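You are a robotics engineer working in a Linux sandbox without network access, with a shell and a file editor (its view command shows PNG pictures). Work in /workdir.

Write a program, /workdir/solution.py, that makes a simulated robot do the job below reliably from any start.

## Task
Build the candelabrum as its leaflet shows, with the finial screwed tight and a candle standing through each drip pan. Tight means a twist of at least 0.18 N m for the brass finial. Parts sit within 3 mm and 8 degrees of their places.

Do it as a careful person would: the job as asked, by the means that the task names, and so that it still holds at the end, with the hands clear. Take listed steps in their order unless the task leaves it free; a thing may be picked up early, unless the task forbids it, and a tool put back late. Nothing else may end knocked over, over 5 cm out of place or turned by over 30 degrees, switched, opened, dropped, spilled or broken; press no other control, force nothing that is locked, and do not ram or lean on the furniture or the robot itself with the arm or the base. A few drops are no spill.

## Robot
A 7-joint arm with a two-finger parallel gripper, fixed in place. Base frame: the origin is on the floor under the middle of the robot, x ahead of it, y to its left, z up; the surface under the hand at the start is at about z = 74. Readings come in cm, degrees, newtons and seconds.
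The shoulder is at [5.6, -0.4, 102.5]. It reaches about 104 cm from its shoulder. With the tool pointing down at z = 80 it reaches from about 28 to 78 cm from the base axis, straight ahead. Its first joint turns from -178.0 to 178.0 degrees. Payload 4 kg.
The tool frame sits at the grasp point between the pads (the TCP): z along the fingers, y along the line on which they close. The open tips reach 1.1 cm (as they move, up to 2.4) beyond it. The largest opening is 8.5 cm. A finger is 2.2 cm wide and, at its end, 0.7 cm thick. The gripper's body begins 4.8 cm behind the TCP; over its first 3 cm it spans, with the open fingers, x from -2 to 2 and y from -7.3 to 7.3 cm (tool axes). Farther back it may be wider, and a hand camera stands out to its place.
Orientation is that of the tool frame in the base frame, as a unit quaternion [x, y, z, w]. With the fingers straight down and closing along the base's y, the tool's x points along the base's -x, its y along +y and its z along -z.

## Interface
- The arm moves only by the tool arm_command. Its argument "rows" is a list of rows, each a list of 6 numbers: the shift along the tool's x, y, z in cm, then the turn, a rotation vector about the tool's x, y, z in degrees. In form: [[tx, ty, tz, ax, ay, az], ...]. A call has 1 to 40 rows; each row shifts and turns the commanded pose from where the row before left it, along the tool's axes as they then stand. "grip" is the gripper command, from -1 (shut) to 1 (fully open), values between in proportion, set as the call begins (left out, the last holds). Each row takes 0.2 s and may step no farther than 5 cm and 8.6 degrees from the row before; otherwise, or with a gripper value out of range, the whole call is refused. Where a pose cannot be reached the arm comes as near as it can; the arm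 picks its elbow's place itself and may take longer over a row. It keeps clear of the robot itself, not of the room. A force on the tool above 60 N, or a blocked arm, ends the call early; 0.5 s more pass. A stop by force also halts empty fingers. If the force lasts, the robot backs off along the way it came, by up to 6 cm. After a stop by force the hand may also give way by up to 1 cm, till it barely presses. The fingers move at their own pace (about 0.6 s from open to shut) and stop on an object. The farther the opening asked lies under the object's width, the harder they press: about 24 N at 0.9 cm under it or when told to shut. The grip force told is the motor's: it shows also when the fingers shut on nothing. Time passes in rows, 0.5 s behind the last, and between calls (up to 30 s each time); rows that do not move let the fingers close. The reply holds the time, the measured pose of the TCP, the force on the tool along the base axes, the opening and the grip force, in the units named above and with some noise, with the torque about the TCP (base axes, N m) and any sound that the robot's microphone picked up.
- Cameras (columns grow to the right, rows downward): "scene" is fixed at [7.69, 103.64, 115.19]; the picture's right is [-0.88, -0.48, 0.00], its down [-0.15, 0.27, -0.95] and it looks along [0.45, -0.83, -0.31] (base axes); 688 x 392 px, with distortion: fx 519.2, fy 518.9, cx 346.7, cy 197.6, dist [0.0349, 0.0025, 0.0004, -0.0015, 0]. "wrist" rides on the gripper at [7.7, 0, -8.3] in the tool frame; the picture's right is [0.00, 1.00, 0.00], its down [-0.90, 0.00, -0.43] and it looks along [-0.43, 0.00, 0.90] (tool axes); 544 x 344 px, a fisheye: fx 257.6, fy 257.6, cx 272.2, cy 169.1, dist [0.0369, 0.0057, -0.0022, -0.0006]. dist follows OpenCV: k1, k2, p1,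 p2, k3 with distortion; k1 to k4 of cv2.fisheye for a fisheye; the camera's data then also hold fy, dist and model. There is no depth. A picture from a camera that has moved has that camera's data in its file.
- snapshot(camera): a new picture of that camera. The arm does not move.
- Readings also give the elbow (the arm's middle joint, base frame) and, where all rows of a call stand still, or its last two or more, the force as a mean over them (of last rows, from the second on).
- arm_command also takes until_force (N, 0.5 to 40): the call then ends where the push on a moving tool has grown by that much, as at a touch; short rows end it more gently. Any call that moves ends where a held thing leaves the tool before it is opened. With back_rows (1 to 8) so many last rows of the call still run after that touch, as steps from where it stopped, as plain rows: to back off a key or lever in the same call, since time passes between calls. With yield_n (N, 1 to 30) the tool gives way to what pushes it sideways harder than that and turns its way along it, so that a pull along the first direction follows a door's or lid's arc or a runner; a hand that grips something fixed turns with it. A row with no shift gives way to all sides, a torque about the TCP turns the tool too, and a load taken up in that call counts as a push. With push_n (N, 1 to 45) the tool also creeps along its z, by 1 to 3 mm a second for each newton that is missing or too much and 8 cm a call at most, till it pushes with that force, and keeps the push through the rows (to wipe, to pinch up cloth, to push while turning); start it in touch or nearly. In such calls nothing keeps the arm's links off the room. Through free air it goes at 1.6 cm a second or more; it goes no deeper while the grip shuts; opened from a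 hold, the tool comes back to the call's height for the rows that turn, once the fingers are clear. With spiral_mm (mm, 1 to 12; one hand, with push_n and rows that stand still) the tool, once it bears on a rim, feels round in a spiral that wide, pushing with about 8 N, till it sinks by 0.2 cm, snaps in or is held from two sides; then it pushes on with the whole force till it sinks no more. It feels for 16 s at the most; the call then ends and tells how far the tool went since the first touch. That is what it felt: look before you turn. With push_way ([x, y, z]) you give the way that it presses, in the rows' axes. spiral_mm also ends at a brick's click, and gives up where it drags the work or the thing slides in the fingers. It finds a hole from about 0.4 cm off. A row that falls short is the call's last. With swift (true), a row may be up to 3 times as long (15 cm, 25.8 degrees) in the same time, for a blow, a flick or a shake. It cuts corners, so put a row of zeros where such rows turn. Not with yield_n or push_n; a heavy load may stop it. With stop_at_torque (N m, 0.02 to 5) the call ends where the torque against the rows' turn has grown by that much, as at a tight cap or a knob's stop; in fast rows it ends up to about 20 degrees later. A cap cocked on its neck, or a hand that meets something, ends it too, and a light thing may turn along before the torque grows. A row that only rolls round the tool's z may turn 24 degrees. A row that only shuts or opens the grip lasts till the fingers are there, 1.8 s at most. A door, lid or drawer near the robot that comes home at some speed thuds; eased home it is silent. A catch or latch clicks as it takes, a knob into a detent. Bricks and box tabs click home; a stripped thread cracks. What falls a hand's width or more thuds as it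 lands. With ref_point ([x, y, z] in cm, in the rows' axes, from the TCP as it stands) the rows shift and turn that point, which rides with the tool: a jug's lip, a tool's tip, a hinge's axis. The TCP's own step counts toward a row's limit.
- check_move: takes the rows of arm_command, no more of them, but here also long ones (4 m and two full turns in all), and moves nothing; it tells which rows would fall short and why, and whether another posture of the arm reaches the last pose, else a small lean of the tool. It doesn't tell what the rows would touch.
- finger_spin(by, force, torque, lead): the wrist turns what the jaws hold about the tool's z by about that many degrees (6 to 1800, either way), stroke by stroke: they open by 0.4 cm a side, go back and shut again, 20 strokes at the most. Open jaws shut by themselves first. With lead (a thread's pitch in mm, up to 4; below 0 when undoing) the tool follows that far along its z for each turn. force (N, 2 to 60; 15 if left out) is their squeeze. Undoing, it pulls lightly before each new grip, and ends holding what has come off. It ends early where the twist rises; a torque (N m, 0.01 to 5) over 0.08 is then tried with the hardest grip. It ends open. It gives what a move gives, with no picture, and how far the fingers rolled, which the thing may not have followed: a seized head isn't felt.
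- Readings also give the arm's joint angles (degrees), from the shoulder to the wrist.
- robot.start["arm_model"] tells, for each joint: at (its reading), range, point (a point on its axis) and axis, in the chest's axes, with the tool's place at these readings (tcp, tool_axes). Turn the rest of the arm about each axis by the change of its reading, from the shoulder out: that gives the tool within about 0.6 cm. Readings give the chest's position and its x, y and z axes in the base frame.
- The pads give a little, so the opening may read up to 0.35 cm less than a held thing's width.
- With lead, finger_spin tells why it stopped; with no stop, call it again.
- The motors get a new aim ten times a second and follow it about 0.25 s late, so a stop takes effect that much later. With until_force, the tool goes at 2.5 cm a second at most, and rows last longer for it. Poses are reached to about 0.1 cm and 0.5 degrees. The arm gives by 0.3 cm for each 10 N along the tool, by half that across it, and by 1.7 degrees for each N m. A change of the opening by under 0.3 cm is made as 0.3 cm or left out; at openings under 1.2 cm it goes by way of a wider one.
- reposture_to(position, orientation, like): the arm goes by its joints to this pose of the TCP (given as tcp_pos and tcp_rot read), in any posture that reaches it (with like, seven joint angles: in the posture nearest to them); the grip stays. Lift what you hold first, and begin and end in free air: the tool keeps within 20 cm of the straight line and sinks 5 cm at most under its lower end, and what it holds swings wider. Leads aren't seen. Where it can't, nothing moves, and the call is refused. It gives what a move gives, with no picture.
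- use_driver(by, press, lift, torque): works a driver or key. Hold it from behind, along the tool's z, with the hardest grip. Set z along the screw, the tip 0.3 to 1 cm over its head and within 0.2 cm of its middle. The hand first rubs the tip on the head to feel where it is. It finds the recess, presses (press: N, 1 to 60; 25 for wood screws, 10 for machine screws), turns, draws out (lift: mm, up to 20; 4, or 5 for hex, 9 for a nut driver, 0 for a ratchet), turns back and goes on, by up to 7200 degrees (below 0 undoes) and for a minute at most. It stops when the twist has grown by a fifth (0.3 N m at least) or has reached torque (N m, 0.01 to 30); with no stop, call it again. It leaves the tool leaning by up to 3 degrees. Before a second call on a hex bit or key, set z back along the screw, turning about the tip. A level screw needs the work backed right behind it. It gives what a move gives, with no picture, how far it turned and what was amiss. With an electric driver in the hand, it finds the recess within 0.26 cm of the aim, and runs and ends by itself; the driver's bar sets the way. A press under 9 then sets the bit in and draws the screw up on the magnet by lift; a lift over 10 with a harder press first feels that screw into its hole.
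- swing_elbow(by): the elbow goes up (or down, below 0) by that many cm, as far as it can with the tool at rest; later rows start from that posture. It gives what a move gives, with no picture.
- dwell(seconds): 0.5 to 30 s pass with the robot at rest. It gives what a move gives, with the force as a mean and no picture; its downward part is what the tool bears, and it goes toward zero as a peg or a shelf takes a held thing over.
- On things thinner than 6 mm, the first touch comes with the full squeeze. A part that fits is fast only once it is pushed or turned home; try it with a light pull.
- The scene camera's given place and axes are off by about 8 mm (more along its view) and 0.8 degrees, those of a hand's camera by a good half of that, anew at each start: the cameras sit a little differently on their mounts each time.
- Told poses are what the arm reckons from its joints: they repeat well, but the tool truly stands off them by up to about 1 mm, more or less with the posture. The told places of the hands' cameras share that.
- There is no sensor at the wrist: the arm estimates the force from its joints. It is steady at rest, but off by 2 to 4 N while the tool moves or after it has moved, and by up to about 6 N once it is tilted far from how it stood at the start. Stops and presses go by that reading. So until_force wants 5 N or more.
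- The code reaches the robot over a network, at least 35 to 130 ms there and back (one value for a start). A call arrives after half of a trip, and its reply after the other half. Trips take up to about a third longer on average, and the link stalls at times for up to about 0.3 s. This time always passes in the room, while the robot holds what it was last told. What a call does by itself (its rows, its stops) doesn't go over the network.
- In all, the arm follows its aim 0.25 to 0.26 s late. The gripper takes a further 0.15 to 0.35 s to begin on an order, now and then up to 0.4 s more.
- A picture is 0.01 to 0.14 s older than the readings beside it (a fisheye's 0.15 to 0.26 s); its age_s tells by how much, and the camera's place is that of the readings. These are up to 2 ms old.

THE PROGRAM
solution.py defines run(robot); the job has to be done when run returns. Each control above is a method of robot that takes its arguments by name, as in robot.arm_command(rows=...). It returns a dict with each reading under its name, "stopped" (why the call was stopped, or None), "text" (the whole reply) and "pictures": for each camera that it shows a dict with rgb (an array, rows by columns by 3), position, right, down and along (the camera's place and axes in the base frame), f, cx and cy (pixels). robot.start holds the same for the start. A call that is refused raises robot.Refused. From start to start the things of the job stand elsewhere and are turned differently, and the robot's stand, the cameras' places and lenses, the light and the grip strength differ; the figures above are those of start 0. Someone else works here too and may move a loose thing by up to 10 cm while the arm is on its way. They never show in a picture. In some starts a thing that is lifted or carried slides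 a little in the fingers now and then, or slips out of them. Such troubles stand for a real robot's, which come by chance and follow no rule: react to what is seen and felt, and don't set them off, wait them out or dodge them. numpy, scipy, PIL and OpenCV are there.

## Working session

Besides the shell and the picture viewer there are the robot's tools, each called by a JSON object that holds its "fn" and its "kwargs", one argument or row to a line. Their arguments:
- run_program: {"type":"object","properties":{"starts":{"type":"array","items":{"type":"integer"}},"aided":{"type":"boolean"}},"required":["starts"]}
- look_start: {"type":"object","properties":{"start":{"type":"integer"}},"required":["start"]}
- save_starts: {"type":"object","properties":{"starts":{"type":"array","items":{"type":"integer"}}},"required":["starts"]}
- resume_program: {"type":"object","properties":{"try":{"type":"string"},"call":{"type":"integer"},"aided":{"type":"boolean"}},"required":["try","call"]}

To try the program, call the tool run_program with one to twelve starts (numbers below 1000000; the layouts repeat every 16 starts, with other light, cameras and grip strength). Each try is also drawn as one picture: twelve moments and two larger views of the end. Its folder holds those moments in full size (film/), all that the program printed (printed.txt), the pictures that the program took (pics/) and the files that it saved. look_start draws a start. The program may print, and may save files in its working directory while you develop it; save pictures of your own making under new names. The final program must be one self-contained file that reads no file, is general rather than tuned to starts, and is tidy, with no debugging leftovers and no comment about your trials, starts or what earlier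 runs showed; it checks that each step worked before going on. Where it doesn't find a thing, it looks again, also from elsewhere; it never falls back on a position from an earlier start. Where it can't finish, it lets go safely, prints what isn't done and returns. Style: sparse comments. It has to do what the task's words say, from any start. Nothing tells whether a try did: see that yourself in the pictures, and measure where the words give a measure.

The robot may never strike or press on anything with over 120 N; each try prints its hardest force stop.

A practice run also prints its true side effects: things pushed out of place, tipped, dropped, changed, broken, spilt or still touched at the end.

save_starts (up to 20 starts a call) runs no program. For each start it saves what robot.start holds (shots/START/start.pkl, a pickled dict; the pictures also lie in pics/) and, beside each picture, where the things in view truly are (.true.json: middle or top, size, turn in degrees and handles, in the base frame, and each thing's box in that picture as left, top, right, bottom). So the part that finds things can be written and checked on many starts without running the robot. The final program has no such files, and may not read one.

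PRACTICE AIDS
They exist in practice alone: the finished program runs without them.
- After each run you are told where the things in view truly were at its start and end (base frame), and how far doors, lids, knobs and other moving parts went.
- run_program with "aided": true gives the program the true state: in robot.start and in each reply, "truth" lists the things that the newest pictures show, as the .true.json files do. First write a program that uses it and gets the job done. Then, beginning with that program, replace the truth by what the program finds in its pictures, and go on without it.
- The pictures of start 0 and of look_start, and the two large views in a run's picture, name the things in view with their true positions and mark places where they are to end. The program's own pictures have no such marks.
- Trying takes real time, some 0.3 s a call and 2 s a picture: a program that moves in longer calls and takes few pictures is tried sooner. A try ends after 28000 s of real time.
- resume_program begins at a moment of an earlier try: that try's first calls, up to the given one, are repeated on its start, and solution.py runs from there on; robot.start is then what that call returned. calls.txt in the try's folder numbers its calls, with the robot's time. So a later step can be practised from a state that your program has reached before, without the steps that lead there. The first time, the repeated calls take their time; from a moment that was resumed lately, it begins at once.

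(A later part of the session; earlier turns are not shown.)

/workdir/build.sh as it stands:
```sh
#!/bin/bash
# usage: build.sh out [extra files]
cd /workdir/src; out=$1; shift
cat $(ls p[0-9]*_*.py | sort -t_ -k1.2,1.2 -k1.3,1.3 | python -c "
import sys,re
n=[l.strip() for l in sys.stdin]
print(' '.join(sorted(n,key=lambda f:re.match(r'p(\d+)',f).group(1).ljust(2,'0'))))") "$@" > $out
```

```bash
cd /workdir; cat src/p8_job.py
```

```text
# ---------------------------------------------------------------- deciding what to move

REGRASP = 11.0
PAN_SEAT = shift(CUP, 0, 3.1)


def parking(kind, attitude, spot):
    place = pose((spot - apply(attitude, kind.shape.middle)) * [1, 1, 0]) @ attitude
    return Goal(kind, raised(place, TABLE - apply(place, kind.hull)[:, 2].min()))


def parkings(thing, spot):
    """Ways to put a part down at a spot: upright or so that it turns over, on its side, and as it is turned now."""
    kind = thing.kind
    if kind is ARM:
        turning, lying = [turn(x=20), turn(x=-20)], ARM_SIDES
    else:
        turning = [np.eye(4)] * (kind is not CANDLE)
        lying = [turn(y=72) if kind is PAN else settled(kind, turn(y=90))]
    present = [pose(axes=thing.pose[:3, :3])] * (kind is ARM or 15 < thing.tilt < 165)
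    return [[parking(kind, turn(z=yaw) @ attitude, spot) for attitude in attitudes
             for yaw in range(0, 360, 360 if attitude[2, 2] > 0.99 else 30)] for attitudes in (turning, lying, present)]


class Foresight(Stock):
    in_the_way = None

    def from_base(self, thing):
        return np.linalg.norm((thing.centre - self.base.centre)[:2])

    def choose(self, goals):
        """The next move towards filling the goals, which are all of one kind; None if no such part can be grasped."""
        kind = goals[0].kind
        things = [thing for thing in self.things if thing.kind is kind]
        if not things or self.lacking(BASE):
            raise Trouble(f'the {(BASE if things else kind).name} was not found')
        urgent = self.threatened(goals) if kind is ARM else []
        plans = (self.cheapest([thing], goals) if thing.kind is kind else self.setting_aside(thing) for thing in urgent)
        return next(filter(None, plans), None) or self.cheapest(things, goals)

    def setting_aside(self, thing):
        return self.detour(self.planner(thing), thing, [])[1]

    def threatened(self, goals):
        """The loose parts that could hardly be taken up once the goals are filled."""
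        later = [Thing(ARM, goal.place) for goal in goals]
        later += [Thing(PAN, arm.pose @ PAN_SEAT) for arm in [*later, *self.base.riders] if arm.kind is ARM]
        near = [thing for thing in self.things if thing.kind not in (*FIXTURES, CANDLE) and self.from_base(thing) < 25]
        plans = [self.planner(thing, besides=later).best(thing) for thing in near]
        return [thing for thing, plan in zip(near, plans) if not plan or plan.cost > 6]

    def clearing(self, things):
        """A plan that takes away a loose part next to one of the things."""
        near = [(np.linalg.norm(other.centre - thing.centre), other) for thing in things for other in self.others(thing)]
        plans = (self.setting_aside(other) for distance, other in sorted(near, key=cost_of)
                 if distance < 12 and other.kind not in FIXTURES)
        return next(filter(None, plans), None)

    def uncovering(self, things):
        """Picks out a built-in arm without which one of the things could be grasped, and plans the first move to take it out."""
        if not any(rider.kind is FINIAL for rider in self.base.riders):
            arms = [rider for rider in self.base.riders if rider.kind is ARM]
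            self.in_the_way = next((arm for arm in arms for thing in things if self.planner(thing, arm).best(thing)), None)
        return self.undoing()

    def undoing(self):
        """A plan that takes off the arm that is in the way, or first the crown that holds it down."""
        if self.in_the_way not in self.base.riders:
            return None
        part = next((rider for rider in self.base.riders if rider.kind is CROWN), self.in_the_way)
        plan = self.setting_aside(part)
        if plan:
            self.base.riders.remove(part)
            self.things.append(part)
        return plan

    def dragging(self, thing):
        """How the shut fingertips can get a part into the open, bearing on it or else pushing it from behind; or None."""
        planner, own, balance = self.planner(thing), skin_of([thing]), apply(thing.pose, thing.kind.balance)
        space, ground = planner.space, cKDTree(planner.space.points[:, :2])

        def rubbing(way):
            return (space.tree.query(own + way, distance_upper_bound=0.4)[0] < 1).sum()

        def accessible(tool, back):
            path = [tool, tool, raised(tool, 1), raised(tool, 1) @ shift(z=-back)]
            high = planner.above(path[-1], 0)
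            room = min(space.along([*path[1:], high], 0), hand_gap(tool, 0, space.points))
            return room > 0.4 and planner.reaches(high, path[-1], tool)

        def touches(points):
            options = [(abs(lean) / 15 + np.linalg.norm(point - balance) / 1.5,
                        pose(point) @ turn(z=yaw) @ turn(x=180) @ turn(y=lean) @ shift(np.sign(lean), 0, -tip_reach(0)))
                       for point in points for yaw in range(0, 360, 20) for lean in range(-60, 61, 20)]
            return [(tool, back) for _, tool in sorted(options, key=cost_of) for back in (3, 15)
                    if all(gap(tool, tried)[0] > 1 for tried in self.shunned) and accessible(tool, back)]

        def behind(way):
            point = balance + unit(way) * (((own - balance) @ unit(way)).min() - 1.6)
            return [(tool, back) for tool, back in touches([np.r_[point[:2], TABLE + 0.45]])
                    if hand_gap(tool, 0, own) > 0.2 and tool[:3, 2] @ unit(way) > -0.35]

        ways = [way for length in (4, 9) for way in length * circle(0, 0, 0, 1, 16) if self.bench.inside(thing.centre + way, 5)
                and max(rubbing(t * way) for t in np.linspace(0.1, 1, 10)) <= rubbing(0) + 5]
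        ways = sorted(ways, key=lambda way: -np.minimum(ground.query((own + way)[:, :2])[0], 8).mean())[:12]
        around = np.linalg.norm(np.vstack([own, balance])[:, None, :2] - own[:, :2], axis=-1) < 1.35
        heights = (around * own[:, 2]).max(1)
        over_balance = [np.r_[balance[:2], heights[-1]]] * int(around[-1].any())
        on_top = touches([*spread(own[heights[:-1] < own[:, 2] + 0.12], 7), *over_balance])
        rolls = thing.kind is not ARM and 20 < thing.tilt < 160
        for bearing_down, way in itertools.product((not rolls, rolls), ways):
            for tool, back in on_top if bearing_down else behind(way):
                if space.along([tool, pose(way) @ tool], 0) > 0.3 and accessible(pose(way) @ tool, back):
                    return thing, tool, back, way, bearing_down
        return None

    def cheapest(self, things, goals):
        """A plan for one of the things: first a better lie for any that needs one, else straight to a goal."""
        notes = {}
        planners = [self.planner(thing, notes=notes) for thing in things]
        plans = [[planner.best(thing, goal) for goal in goals] for thing, planner in zip(things, planners)]
        costs = np.array([[plan.cost if plan else 99 for plan in row] for row in plans])
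        pairs = list(zip(*linear_sum_assignment(np.minimum(costs, REGRASP + costs / 50))))
        for i, j in pairs:
            if costs[i, j] > REGRASP:
                cost, plan = self.detour(planners[i], things[i], goals if costs[i].min() > REGRASP else [goals[j]])
                if cost < costs[i, j]:
                    return plan
        direct = [plans[i][j] for i, j in pairs if plans[i][j]] or [plan for row in plans for plan in row if plan]
        return min(direct, key=lambda plan: plan.cost + min(self.from_base(plan.thing), 30) / 4, default=None)

    def detour(self, planner, thing, goals):
        """The best plan that puts a part down elsewhere, with its cost all the way to a goal."""
        kind = thing.kind
        if not planner.best(thing):
            return np.inf, None

        @functools.cache
        def lying_at(parked):
            return Thing(kind, parking(kind, settled(kind, parked.place), apply(parked.place, kind.shape.middle)).place)

        @functools.cache
        def onward(parked, last=False):
            plans = (planner.best(lying_at(parked), goal) for goal in (turning if last else goals or [None]))
            return min((plan.cost + (onward(plan.goal) + 2 if last else 0) for plan in plans if plan), default=np.inf)

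        for spot in self.free_spots(planner, thing.centre):
            turning, lying, present = parkings(thing, spot)
            orders = (lying, turning, present) if kind is ARM else (turning, lying, present)
            for last, targets in itertools.product((False, True), orders):
                plans = list(filter(None, (planner.best(thing, goal) for goal in targets)))
                options = [(plan.cost + onward(plan.goal, last) + 2, plan) for plan in plans[::1 + last]]
                if any(np.isfinite(cost) for cost, _ in options):
                    return min(options, key=cost_of)
        return np.inf, None


# ---------------------------------------------------------------- handling parts

SLIDE = np.array([0.35, 0.35, 5.0, 5.0])
PEGGED, ENTERED = (ARM, CANDLE), 1.5


class Handling(Foresight):
    misheld = False

    def holding(self):
        return abs(self.hand.opening - self.handle.width) < 0.6 and self.hand.reading['grasp_force'] > 8

    def fit_in_hand(self, view, hold):
        twin = Thing(self.held.kind, view.tool @ hold)
        axes = axes_from(twin.pose[:3, :3] @ self.handle.frame[:3, 2], view.tool[:3, 1])
        twin.allow([0.04, 0.025, 0.025, 0.4, 0.2, 1.0], axes, apply(twin.pose, self.handle.centre))
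        fit([twin], [view], self.things)
        twin.quality = quality(twin)
        return twin

    def slid(self, slides):
        """The holds after slides: two shifts along the pads, a swivel between them and a roll, each in units of SLIDE."""
        centre, axis = apply(self.grasped, self.handle.centre), self.grasped[:3, :3] @ self.handle.frame[:3, 2]
        aside, along, swivel, roll = (slides * SLIDE).T[..., None]
        turns = Rotation.from_rotvec(swivel * [0, 1, 0], degrees=True)
        turns = turns * Rotation.from_rotvec(roll * axis * bool(self.held.kind.fold), degrees=True)
        moves = np.tile(np.eye(4), (len(slides), 1, 1))
        moves[:, :3, :3] = turns.as_matrix()
        moves[:, :3, 3] = centre - turns.apply(centre) + aside * [1, 0, 0] + along * [0, 0, 1]
        return moves @ self.grasped

    def likely_slides(self, view, scope):
        """The slides that best bring the held part's outline onto edges."""
        edges = Edges(Thing(self.held.kind, view.tool @ self.grasped), view, self.members(), 2)
        layers = np.dstack([view.rgb.astype(np.float32), view.material(self.held.kind.sheen)])
        rng = np.random.default_rng(0)
        slides = 1.2 * scope * rng.normal(size=(1, 4000, 4))
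        for blur, step in ((2.0, 0.25), (1.2, 0.15), (0.7, 0.08), (0.7, 0.04), (0.7, 0)):
            places = view.tool @ self.slid(slides.reshape(-1, 4))
            pixels = view.project(edges.local @ places[:, :3, :3].transpose(0, 2, 1) + places[:, None, :3, 3])
            soft = cv2.GaussianBlur(layers, (0, 0), blur)
            inner, outer = (sample(soft, pixels + side * (0.5 + blur) * edges.across) for side in (-1, 1))
            slope = np.linalg.norm((inner - outer)[..., :3], axis=-1) / np.sqrt((inner + outer)[..., :3].mean(-1) / 2 + 20)
            merit = (np.minimum(slope / 4, 1) ** 0.7 * np.maximum(1 + 1.5 * (inner - outer)[..., 3] * edges.rim, 0.3)).sum(1)
            merit = np.log(merit + 0.1).reshape(slides.shape[:2]) - 0.015 * ((slides / scope) ** 2).sum(-1)
            if blur == 2.0:
                best = slides[0, np.argsort(-merit[0])[:150]]
                best = best[[(np.linalg.norm(best[:k] - slide, axis=1) > 0.6).all() for k, slide in enumerate(best)]][:10]
            else:
                best = slides[np.arange(len(slides)), merit.argmax(1)]
            slides = best[:, None] + step * rng.normal(size=(len(best), 100, 4)) * (np.arange(100) > 0)[:, None]
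        return best

    def refit_held(self, view):
        """Finds how the part sits in the fingers: as it was taken, unless it clearly shows to have slid."""
        load, view.load = view.load, None
        steady = self.fit_in_hand(view, self.grasped)
        options = [(steady.quality + 0.07, steady)]
        for scope, enough in ((np.ones(4), 0.85), (np.array([1.5, 1.5, 5, 1.5]), 0.42)):
            if max(options, key=cost_of)[0] < enough:
                slides = self.likely_slides(view, scope)
                for slide, hold in zip(slides, self.slid(slides)):
                    twin = self.fit_in_hand(view, hold)
                    options.append((twin.quality - min(0.012 * slide @ slide, 0.12), twin))
        best, view.load = max(options, key=cost_of)[1], load
        if best.quality > 0.25:
            self.hold = inverse(view.tool) @ best.pose
            self.held.pose = load.pose = best.pose
        return best.quality

    def pick(self, plan):
        hand, thing = self.hand, plan.thing
        planned, others = thing.pose, self.others(thing)

        def grasp(back=0.0):
            return thing.pose @ inverse(plan.hold) @ shift(z=-back)

        self.shunned.append(grasp())
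        self.travel([self.planner().above(grasp(plan.back), plan.opening), grasp(plan.back), grasp()])
        hand.grip(plan.opening)
        high = self.watch()
        refit(thing, [high], others, 0.2, (3, 2))
        self.go(grasp(plan.back))
        self.way_out = [grasp(plan.back)]
        self.go(grasp(5.0), 1.5)
        if refit(thing, [high, self.watch()], others, 0.3, (5, 3, 2)) < POOR or gap(planned, thing.pose)[0] > 1.5:
            self.forget(thing)
            raise Trouble(f'the {thing.kind.name} does not lie as it seemed to', [thing.centre])
        self.go(grasp(3.5), 1.0)
        if hand.move(grasp(), 0.4, until_force=9) and gap(hand.tool, grasp())[0] > 0.35:
            self.forget(thing)
            raise Trouble(f'the fingers met something on their way to the {thing.kind.name}', [thing.centre])
        hand.grip(0)
        self.things, self.held, self.handle, self.hold = others, thing, plan.handle, inverse(hand.tool) @ thing.pose
        self.hold[1, 3] -= apply(self.hold, plan.handle.centre)[1]
        self.grasped = self.hold
        if not self.holding():
            self.held = None
            hand.grip(plan.opening)
            raise Trouble(f'the fingers missed the {thing.kind.name}', [thing.centre])
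        self.way_out, self.misheld = lift_path(hand.tool, plan.lift, plan.back)[1:], False
        self.withdraw()

    def drag(self, thing, tool, back, way, bearing_down):
        hand, before = self.hand, raised(tool, 1) @ shift(z=-back)
        self.shunned.append(tool)
        self.travel([self.planner().above(before, 0), before, tool])
        self.watch()
        hand.grip(0)
        self.go(before)
        self.way_out = [before]
        self.go(raised(tool, 1), 0.4, until_force=9)
        hand.move(raised(tool, -0.9 * bearing_down), 0.1, until_force=6)
        if bearing_down:
< truncated lines 274-399 >
...if pegged else goal.last_bit) and (attempt or not pegged):
            self.urge(goal, self.grope)
        if goal.last_bit < self.height_over(goal) < (ENTERED if pegged else goal.slide - 0.8):
            self.urge(goal, self.rock)

    def urge(self, goal, means):
        before = self.height_over(goal)
        means(goal)
        if goal.last_bit < self.height_over(goal) < before - 0.3:
            self.hand.move(goal.raised(self.hand.tool, 0.15))
            self.lower(goal)

    def at_home(self, goal):
        """Whether the held part is as far down as it should be, and not beside its place or askew."""
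        place = inverse(goal.place) @ self.hand.tool @ self.hold
        least = 0.3 if goal.screwed else -0.7
        return least < place[2, 3] < goal.last_bit and np.hypot(*place[:2, 3]) < 0.9 and angle_between(place[:3, 2], UP) < 15

    def put(self, goal, near):
        planner, hand, hold = self.planner(), self.hand, self.hold
        vantage = self.vantage(goal, near)
        high = planner.above(vantage, hand.opening, self.load)
        self.travel([high, vantage, self.aim(goal, goal.slide, near), self.aim(goal, 0, near)])
        self.sight(goal)
        for attempt in range(2):
            if gap(hold, self.hold)[0] > 2.5 or gap(hold, self.hold)[1] > 14:
                self.misheld = attempt > 0
                raise Trouble(f'the {goal.kind.name} has slid in the fingers')
            vantage = self.vantage(goal, near)
            if attempt or gap(hand.tool, vantage)[0] > 1.5:
                self.go(vantage, 1.5)
                self.sight(goal)
            self.go(self.aim(goal, goal.slide + 1.8, near), 1.0)
            self.settle(self.aim(goal, goal.slide + 0.6, near))
            self.way_out = [self.aim(goal, goal.slide + 1.8, near)]
            self.lower(goal)
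            if not goal.host:
                return
            self.coax(goal, attempt)
            felt, felt_hold = self.at_home(goal), self.hold
            clearly = goal.kind is not CANDLE and self.refit_held(self.look()) > GOOD
            if self.at_home(goal) and (felt or clearly):
                return
            if felt and not clearly and goal.kind is not ARM:
                self.hold = felt_hold
                return
            self.way_out.insert(0, goal.raised(hand.tool, max(self.way_out[0][2, 3] - 1.2 - hand.tool[2, 3], 0)))
            self.withdraw()
        self.misheld = True
        raise Trouble(f'the {goal.kind.name} does not go home', [goal.place[:3, 3]])

    def let_go(self):
        thing, hand = self.held, self.hand
        thing.pose = hand.tool @ self.hold
        hand.grip(self.handle.width + 1.2)
        self.held, self.way_out, self.shunned = None, [hand.tool @ shift(z=-5)], []
        return thing

    def destination(self, goals):
        """The goal that the held part can best be brought to, else a place on the table, and its pose there."""
        planner, thing = self.planner(), self.held
        spots = (sum(parkings(thing, spot), []) for spot in self.free_spots(planner, thing.centre))
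        for targets in itertools.chain([goals], spots):
            options = [(*planner.placing(goal, self.handle.width, self.hold, self.hand.joints), goal) for goal in targets]
            cost, near, goal = min(options, key=cost_of, default=(np.inf, None, None))
            if np.isfinite(cost):
                return goal, near
        raise Trouble(f'there is no place to put the {thing.kind.name} down')


# ---------------------------------------------------------------- the job

TWIST, PITCH = 0.28, 1.25
SETBACKS = (Trouble, ValueError, LookupError)
SAG = spun(np.eye(4), (0, 2, 0), (0, 0, -PEG / 2))


class Job(Handling):
    tight = False

    def steps(self):
        base = self.base
        yield [Goal(STEM, shift(z=4.4), 15.0, 1.0, base)]
        yield [Goal(HUB, shift(z=11.0), 8.4, 0.8, base)]
        hub = next(rider for rider in base.riders if rider.kind is HUB)
        yield [Goal(ARM, turn(z=a) @ shift(SOCKET, 0, 3.2), PEG, 0.3, hub) for a in (0, 90, 180, 270)]
        yield [Goal(CROWN, shift(z=14.25), 5.15, 1.0, base)]
        yield [Goal(FINIAL, shift(z=18.25), 1.2, 1.0, base)]
        arms = [rider for rider in base.riders if rider.kind is ARM]
        yield [Goal(PAN, PAN_SEAT, 0.7, 0.3, arm) for arm in arms]
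        yield [Goal(CANDLE, shift(CUP, 0, 1.65), 3.6, 1.3, arm) for arm in arms]

    def rider_at(self, goal):
        alike = (rider for rider in self.base.riders if rider.kind is goal.kind)
        return next((rider for rider in alike if gap(rider.pose, goal.place)[0] < 1.5), None)

    def open_goals(self):
        """What is left of the first step that is not done."""
        left = ([goal for goal in goals if not self.rider_at(goal) or goal.screwed and not self.tight] for goals in self.steps())
        return next(filter(None, left), [])

    def seen_at(self, goal, views, least=FAIR):
        """How much too high a part shows at a goal, or None if the views do not show it there."""
        others = [member for member in self.members() if member is not self.rider_at(goal)]
        others = [Thing(member.kind, member.pose) for member in others]
        rest = goal.place @ SAG if goal.kind is ARM else goal.place
        parts = [Thing(goal.kind, raised(rest, height)) for height in (0, 0.7)]
        for part in parts:
            fit([part.allow([0.04, 0.04, 0.08, 0.5, 0.5, 1.0], about=part.pose[:3, 3])], views, others, (5, 4, 2.5, 2))
            part.quality = quality(part)
        part = parts[1] if parts[1].quality > parts[0].quality + 0.1 else parts[0]
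        aside = np.linalg.norm((part.pose - rest)[:2, 3])
        return part.pose[2, 3] - rest[2, 3] if part.quality > least and aside < 0.3 and part.tilt < 7 else None

    def seated(self, goal, views, least=FAIR):
        """Whether the views show a part at the goal; if so it counts as built in from now on."""
        self.refit_base(views)
        height = self.seen_at(goal, views, least)
        there = height is not None and -0.5 < height < (1.3 if goal.screwed else 0.3)
        rider = self.rider_at(goal)
        if rider and not there:
            self.base.riders.remove(rider)
        if there and not rider:
            self.base.riders.append(Thing(goal.kind, goal.place @ SAG if goal.kind is ARM else goal.place))
        return there

    def astray(self, goal, views):
        """Looks for a part that has come to rest over or just beside its place; if there is one, it counts as loose."""
        asides = [0 * UP, *circle(0, 0, 0, 0.8, 6 * (goal.kind in (PAN, CANDLE, FINIAL)))]
        places = [pose(aside + height * UP) @ goal.place for height in np.arange(0.6, goal.slide + 0.2, 0.8) for aside in asides]
        places += [spun(pose(aside) @ goal.place, tip * np.cross(UP, aside), apply(goal.place, PAN.anchor))
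                   for aside in asides[1:] for tip in (25, 50) if goal.kind is PAN]
        parts = [Thing(goal.kind, place) for place in places]
        for part in parts:
            fit([part.allow([0.3, 0.3, 0.3, 4, 4, 4])], views[:1], self.things)
            part.quality = quality(part)
        for part in sorted(parts, key=lambda part: -part.quality)[:3]:
            if self.lacking(goal.kind) and refit(part, views, self.things, 0.3) > GOOD and not overlaps(part, self.things):
                above = [rider for rider in self.base.riders if rider.kind is CANDLE and gap(rider.pose, part.pose)[0] < 4]
                self.base.riders = [rider for rider in self.base.riders if rider not in above]
                self.things += [part, *above]

    def spin(self, by, torque):
        """Turns the finial between the fingers; tells whether the twist rose as high as asked."""
        stopped = self.hand.do('finger_spin', by=by, force=15, torque=torque, lead=PITCH)
        self.held, self.way_out = None, [self.hand.tool @ shift(z=-5)]
        return bool(stopped) and 'torque asked' in stopped

    def screw(self, goal):
        """Spins the finial down its thread till it is tight."""
        for turns in range(9):
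            torque = TWIST if turns < 6 else 0.75 * TWIST
            firm = self.spin(1080, torque)
            if firm:
                # The twist is read with some noise, so the finial gets a firmer pull and must then hold the twist again.
                self.spin(120, 1.5 * TWIST)
                firm = self.spin(90, torque)
            view = self.look()
            self.refit_base([view])
            height = self.seen_at(goal, [view], POOR)
            if height is None:
                raise Trouble('the finial does not show on the rod', [goal.place[:3, 3]])
            if firm and height < 0.35:
                self.tight = self.seated(goal, [view], POOR)
                return
            if firm or turns > 2 and height > 0.7:
                break
        self.unscrew(goal)

    def unscrew(self, goal):
        """Takes off a finial that has bound or will not take."""
        hand = self.hand
        for _ in range(3):
            hand.do('finger_spin', by=-1080, force=30, lead=-PITCH)
            if hand.reading['grasp_force'] > 8:
                break
        hand.grip(0)
        self.handle, self.way_out = HANDLES[FINIAL][0], [hand.tool @ shift(z=-5)]
        if hand.move(hand.tool @ shift(z=-1.5), 0.1, until_force=7) or not self.holding():
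            hand.grip(self.handle.width + 1.6)
        else:
            self.base.riders = [rider for rider in self.base.riders if rider.kind is not FINIAL]
            self.held = Thing(FINIAL, hand.tool @ self.hold)
        raise Trouble('the finial does not screw down', [goal.place[:3, 3]])

    def return_to_finial(self, goal):
        hand, handle = self.hand, HANDLES[FINIAL][0]
        hold = inverse(handle.frame @ handle.styles[len(LEANS) // 2, 0, 0])
        cost, place = self.planner(self.rider_at(goal)).placing(goal, handle.width, hold, hand.joints)
        if not np.isfinite(cost):
            raise Trouble('the finial cannot be reached from above')
        self.hold = self.grasped = hold
        self.travel([self.planner().above(self.aim(goal, 6, place), 4.4), self.aim(goal, 6, place), self.aim(goal, 0, place)])
        hand.grip(handle.width + 1.6)
        self.go(self.aim(goal, 6, place))
        view = self.watch()
        self.refit_base([view])
        height = self.seen_at(goal, [view], POOR)
        if height is None:
            raise Trouble('the finial does not show on the rod', [goal.place[:3, 3]])
        self.way_out = [self.aim(goal, 6, place)]
        self.settle(self.aim(goal, 3.5, place))
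        self.go(self.aim(goal, max(height, 0), place), 0.4, until_force=9)

    def advance(self, goals):
        """Makes one move with one part."""
        if not self.held and self.rider_at(goals[0]):
            self.return_to_finial(goals[0])
            return self.screw(goals[0])
        if self.held:
            goals = [goal for goal in goals if goal.kind is self.held.kind and not (self.handle.spare or self.misheld)]
        else:
            plan = self.undoing() or self.choose(goals) or self.make_room(goals[0].kind)
            self.pick(plan)
            goals = [plan.goal]
        goal, near = self.destination(goals)
        self.put(goal, near)
        if goal.screwed:
            return self.screw(goal)
        thing = self.let_go()
        self.withdraw()
        view = self.look()
        if not goal.host and refit(thing, [view], self.things, 0.4) > GOOD:
            self.things.append(thing)
        elif not goal.host:
            self.take_stock([thing.centre])
        elif not self.seated(goal, [view]):
            raise Trouble(f'the {goal.kind.name} does not sit right', [goal.place[:3, 3]])

    def recover(self, trouble, setbacks):
        """Finds out how things stand after a step has failed for so many times in a row."""
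        leads, self.in_the_way = trouble.leads, None
        if self.held and not self.holding():
            leads.insert(0, self.hand.tool[:3, 3] * [1, 1, 0] + (TABLE + 2) * UP)
            self.held = None
        self.withdraw()
        goals = [goal for goal in self.open_goals() if self.lacking(goal.kind) or self.rider_at(goal)]
        if goals and not self.lacking(BASE) and any(np.linalg.norm((lead - self.base.centre)[:2]) < 16 for lead in leads):
            views = self.views_of(apply(self.base.pose, (0, 0, 14)))
            leads += self.check(views)
            for goal in goals * (not self.lacking(BASE)):
                if not self.seated(goal, views):
                    self.astray(goal, views)
                    # Glare or a pale ground weakens a match; it will do if the part shows nowhere beside its place.
                    if self.lacking(goal.kind):
                        self.seated(goal, views, POOR)
        if setbacks % 3 == 2 and not leads:
            leads = self.survey(4 * setbacks % 26 - 13)
        self.take_stock(leads)

    def inspect(self):
        """Looks the finished piece over; a part that is not in its place counts as loose again."""
        views = self.views_of(apply(self.base.pose, (0, 0, 14)))
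        leads = self.check(views)
        if not leads:
            leads = [goal.place[:3, 3] for goals in self.steps() for goal in goals
                     if goal.kind in (PAN, CANDLE) and not self.seated(goal, views, POOR)]
        if leads:
            raise Trouble('the finished piece does not look right', leads)

    def build(self):
        moves, setbacks, trouble = collections.Counter(), 0, Trouble('nothing has been seen yet')
        while True:
            moves[len(self.base.riders)] += 1
            if moves[len(self.base.riders)] > 24:
                raise trouble or Trouble('no move leads further')
            try:
                if trouble:
                    self.recover(trouble, setbacks)
                    trouble = None
                elif self.open_goals():
                    self.advance(self.open_goals())
                    setbacks = 0
                else:
                    return self.inspect()
            except SETBACKS as setback:
                trouble, setbacks = Trouble(str(setback), getattr(setback, 'leads', ())), setbacks + 1

    def retire(self):
        """Puts down what is held, as gently as still can be, and takes the hand away."""
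        for _ in range(3):
            try:
                if self.held and self.holding():
                    self.advance([])
                return self.rise(self.planner())
            except SETBACKS:
                continue


def run(robot):
    job = Job(robot)
    try:
        job.build()
    except Trouble as trouble:
        job.retire()
        missing = [f'{KIT[kind] - count} {kind.name}' for kind in KIT if kind not in FIXTURES
                   for count in [sum(rider.kind is kind for rider in job.base.riders)] if count < KIT[kind]]
        print(f'Not finished, as {trouble}. Not in place: {", ".join(missing) or "nothing"}. Finial tight: {job.tight}.')
```

```bash
cd /workdir/src; ../build.sh ../solution.py; cd ..; python -m py_compile solution.py && echo ok; wc solution.py; awk 'length>130' solution.py | wc -l; grep -n "print(\|open(\|pickle\|import " solution.py; grep -n "#" solution.py | grep -v "# ------" ; for s in 56 57 58 59 60 61 62 63; do echo == $s; grep finger_spin runs/026_start$s/calls.txt | cut -c1-200; done
```

```text
ok
  2457  14660 125152 solution.py
0
2:import collections
3:import copy
4:import functools
5:import heapq
6:import itertools
7:import os
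11:import cv2
12:import numpy as np
13:from scipy import ndimage
14:from scipy.interpolate import CubicSpline
15:from scipy.optimize import linear_sum_assignment
16:from scipy.spatial import ConvexHull, cKDTree
17:from scipy.spatial.transform import Rotation
2457:        print(f'Not finished, as {trouble}. Not in place: {", ".join(missing) or "nothing"}. Finial tight: {job.tight}.')
904:    # Glare can turn the hub's flat top white.
1385:        # With the hand nearly level the camera sees a hole edge-on.
1648:            # One partial view can mislead about a large thing, so it may only confirm its place.
2314:                # The twist is read with some noise, so the finial gets a firmer pull and must then hold the twist again.
2403:                    # Glare or a pale ground weakens a match; it will do if the part shows nowhere beside its place.
== 56
457 885.2 s finger_spin
460 958.9 s finger_spin
463 1013.6 s finger_spin
464 1025.3 s finger_spin
465 1037.0 s finger_spin
== 57
486 954.0 s finger_spin
489 1015.0 s finger_spin
492 1069.1 s finger_spin
493 1081.1 s finger_spin
494 1092.8 s finger_spin
== 58
406 749.5 s finger_spin
409 810.3 s finger_spin
412 887.5 s finger_spin
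413 896.1 s finger_spin
414 909.2 s finger_spin
== 59
368 670.9 s finger_spin
371 746.4 s finger_spin
374 788.0 s finger_spin
375 800.4 s finger_spin
376 812.2 s finger_spin
== 60
400 696.9 s finger_spin
403 770.6 s finger_spin
406 826.1 s finger_spin
407 842.8 s finger_spin
408 861.3 s finger_spin
== 61
507 1000.3 s finger_spin
510 1062.3 s finger_spin
513 1117.0 s finger_spin
514 1130.5 s finger_spin
515 1142.7 s finger_spin
== 62
410 802.7 s finger_spin
413 877.1 s finger_spin
416 928.6 s finger_spin
417 957.2 s finger_spin
418 968.6 s finger_spin
== 63
377 721.0 s finger_spin
380 795.6 s finger_spin
383 837.8 s finger_spin
384 864.5 s finger_spin
385 876.2 s finger_spin
```

View /workdir/runs/026_start57/film.png

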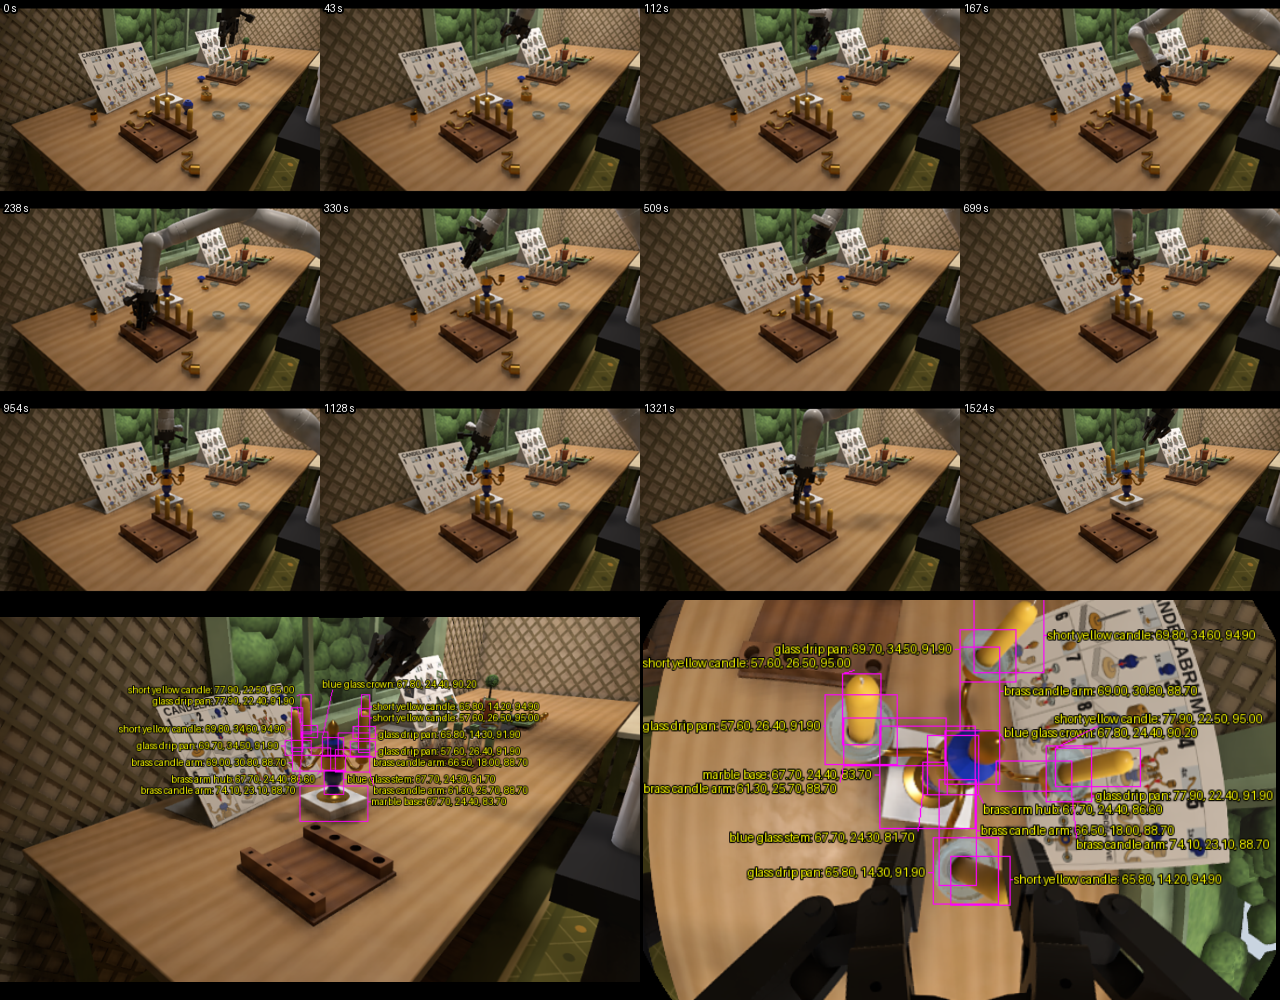

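```bash
cd /workdir; sed -n 1,40p solution.py; md5sum solution.py; cp solution.py /tmp/final_candidate_027.py; df -h /workdir | tail -1; du -sh runs
```

```text
"""Builds the candelabrum: looks with the hand camera, fits models of the parts, plans each grasp and seats it by feel."""
import collections
import copy
import functools
import heapq
import itertools
import os

os.environ.setdefault('OPENBLAS_NUM_THREADS', '1')

import cv2
import numpy as np
from scipy import ndimage
from scipy.interpolate import CubicSpline
from scipy.optimize import linear_sum_assignment
from scipy.spatial import ConvexHull, cKDTree
from scipy.spatial.transform import Rotation

cv2.setNumThreads(1)
UP = np.array([0.0, 0.0, 1.0])


class Trouble(Exception):
    """A step did not work; the leads are places to look at before trying again."""

    def __init__(self, message, leads=()):
        super().__init__(message)
        self.leads = list(leads)


class Refusal(Trouble):
    """The robot declined a move and stands where it stood."""


# ---------------------------------------------------------------- poses

def unit(v):
    v = np.asarray(v, float)
    return v / (np.linalg.norm(v, axis=-1, keepdims=True) + 1e-12)

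9e5a9707032b43097e8976c4b5489124  solution.py
/dev/vda        252G   11G   72G  13% /
8.6G	runs
```

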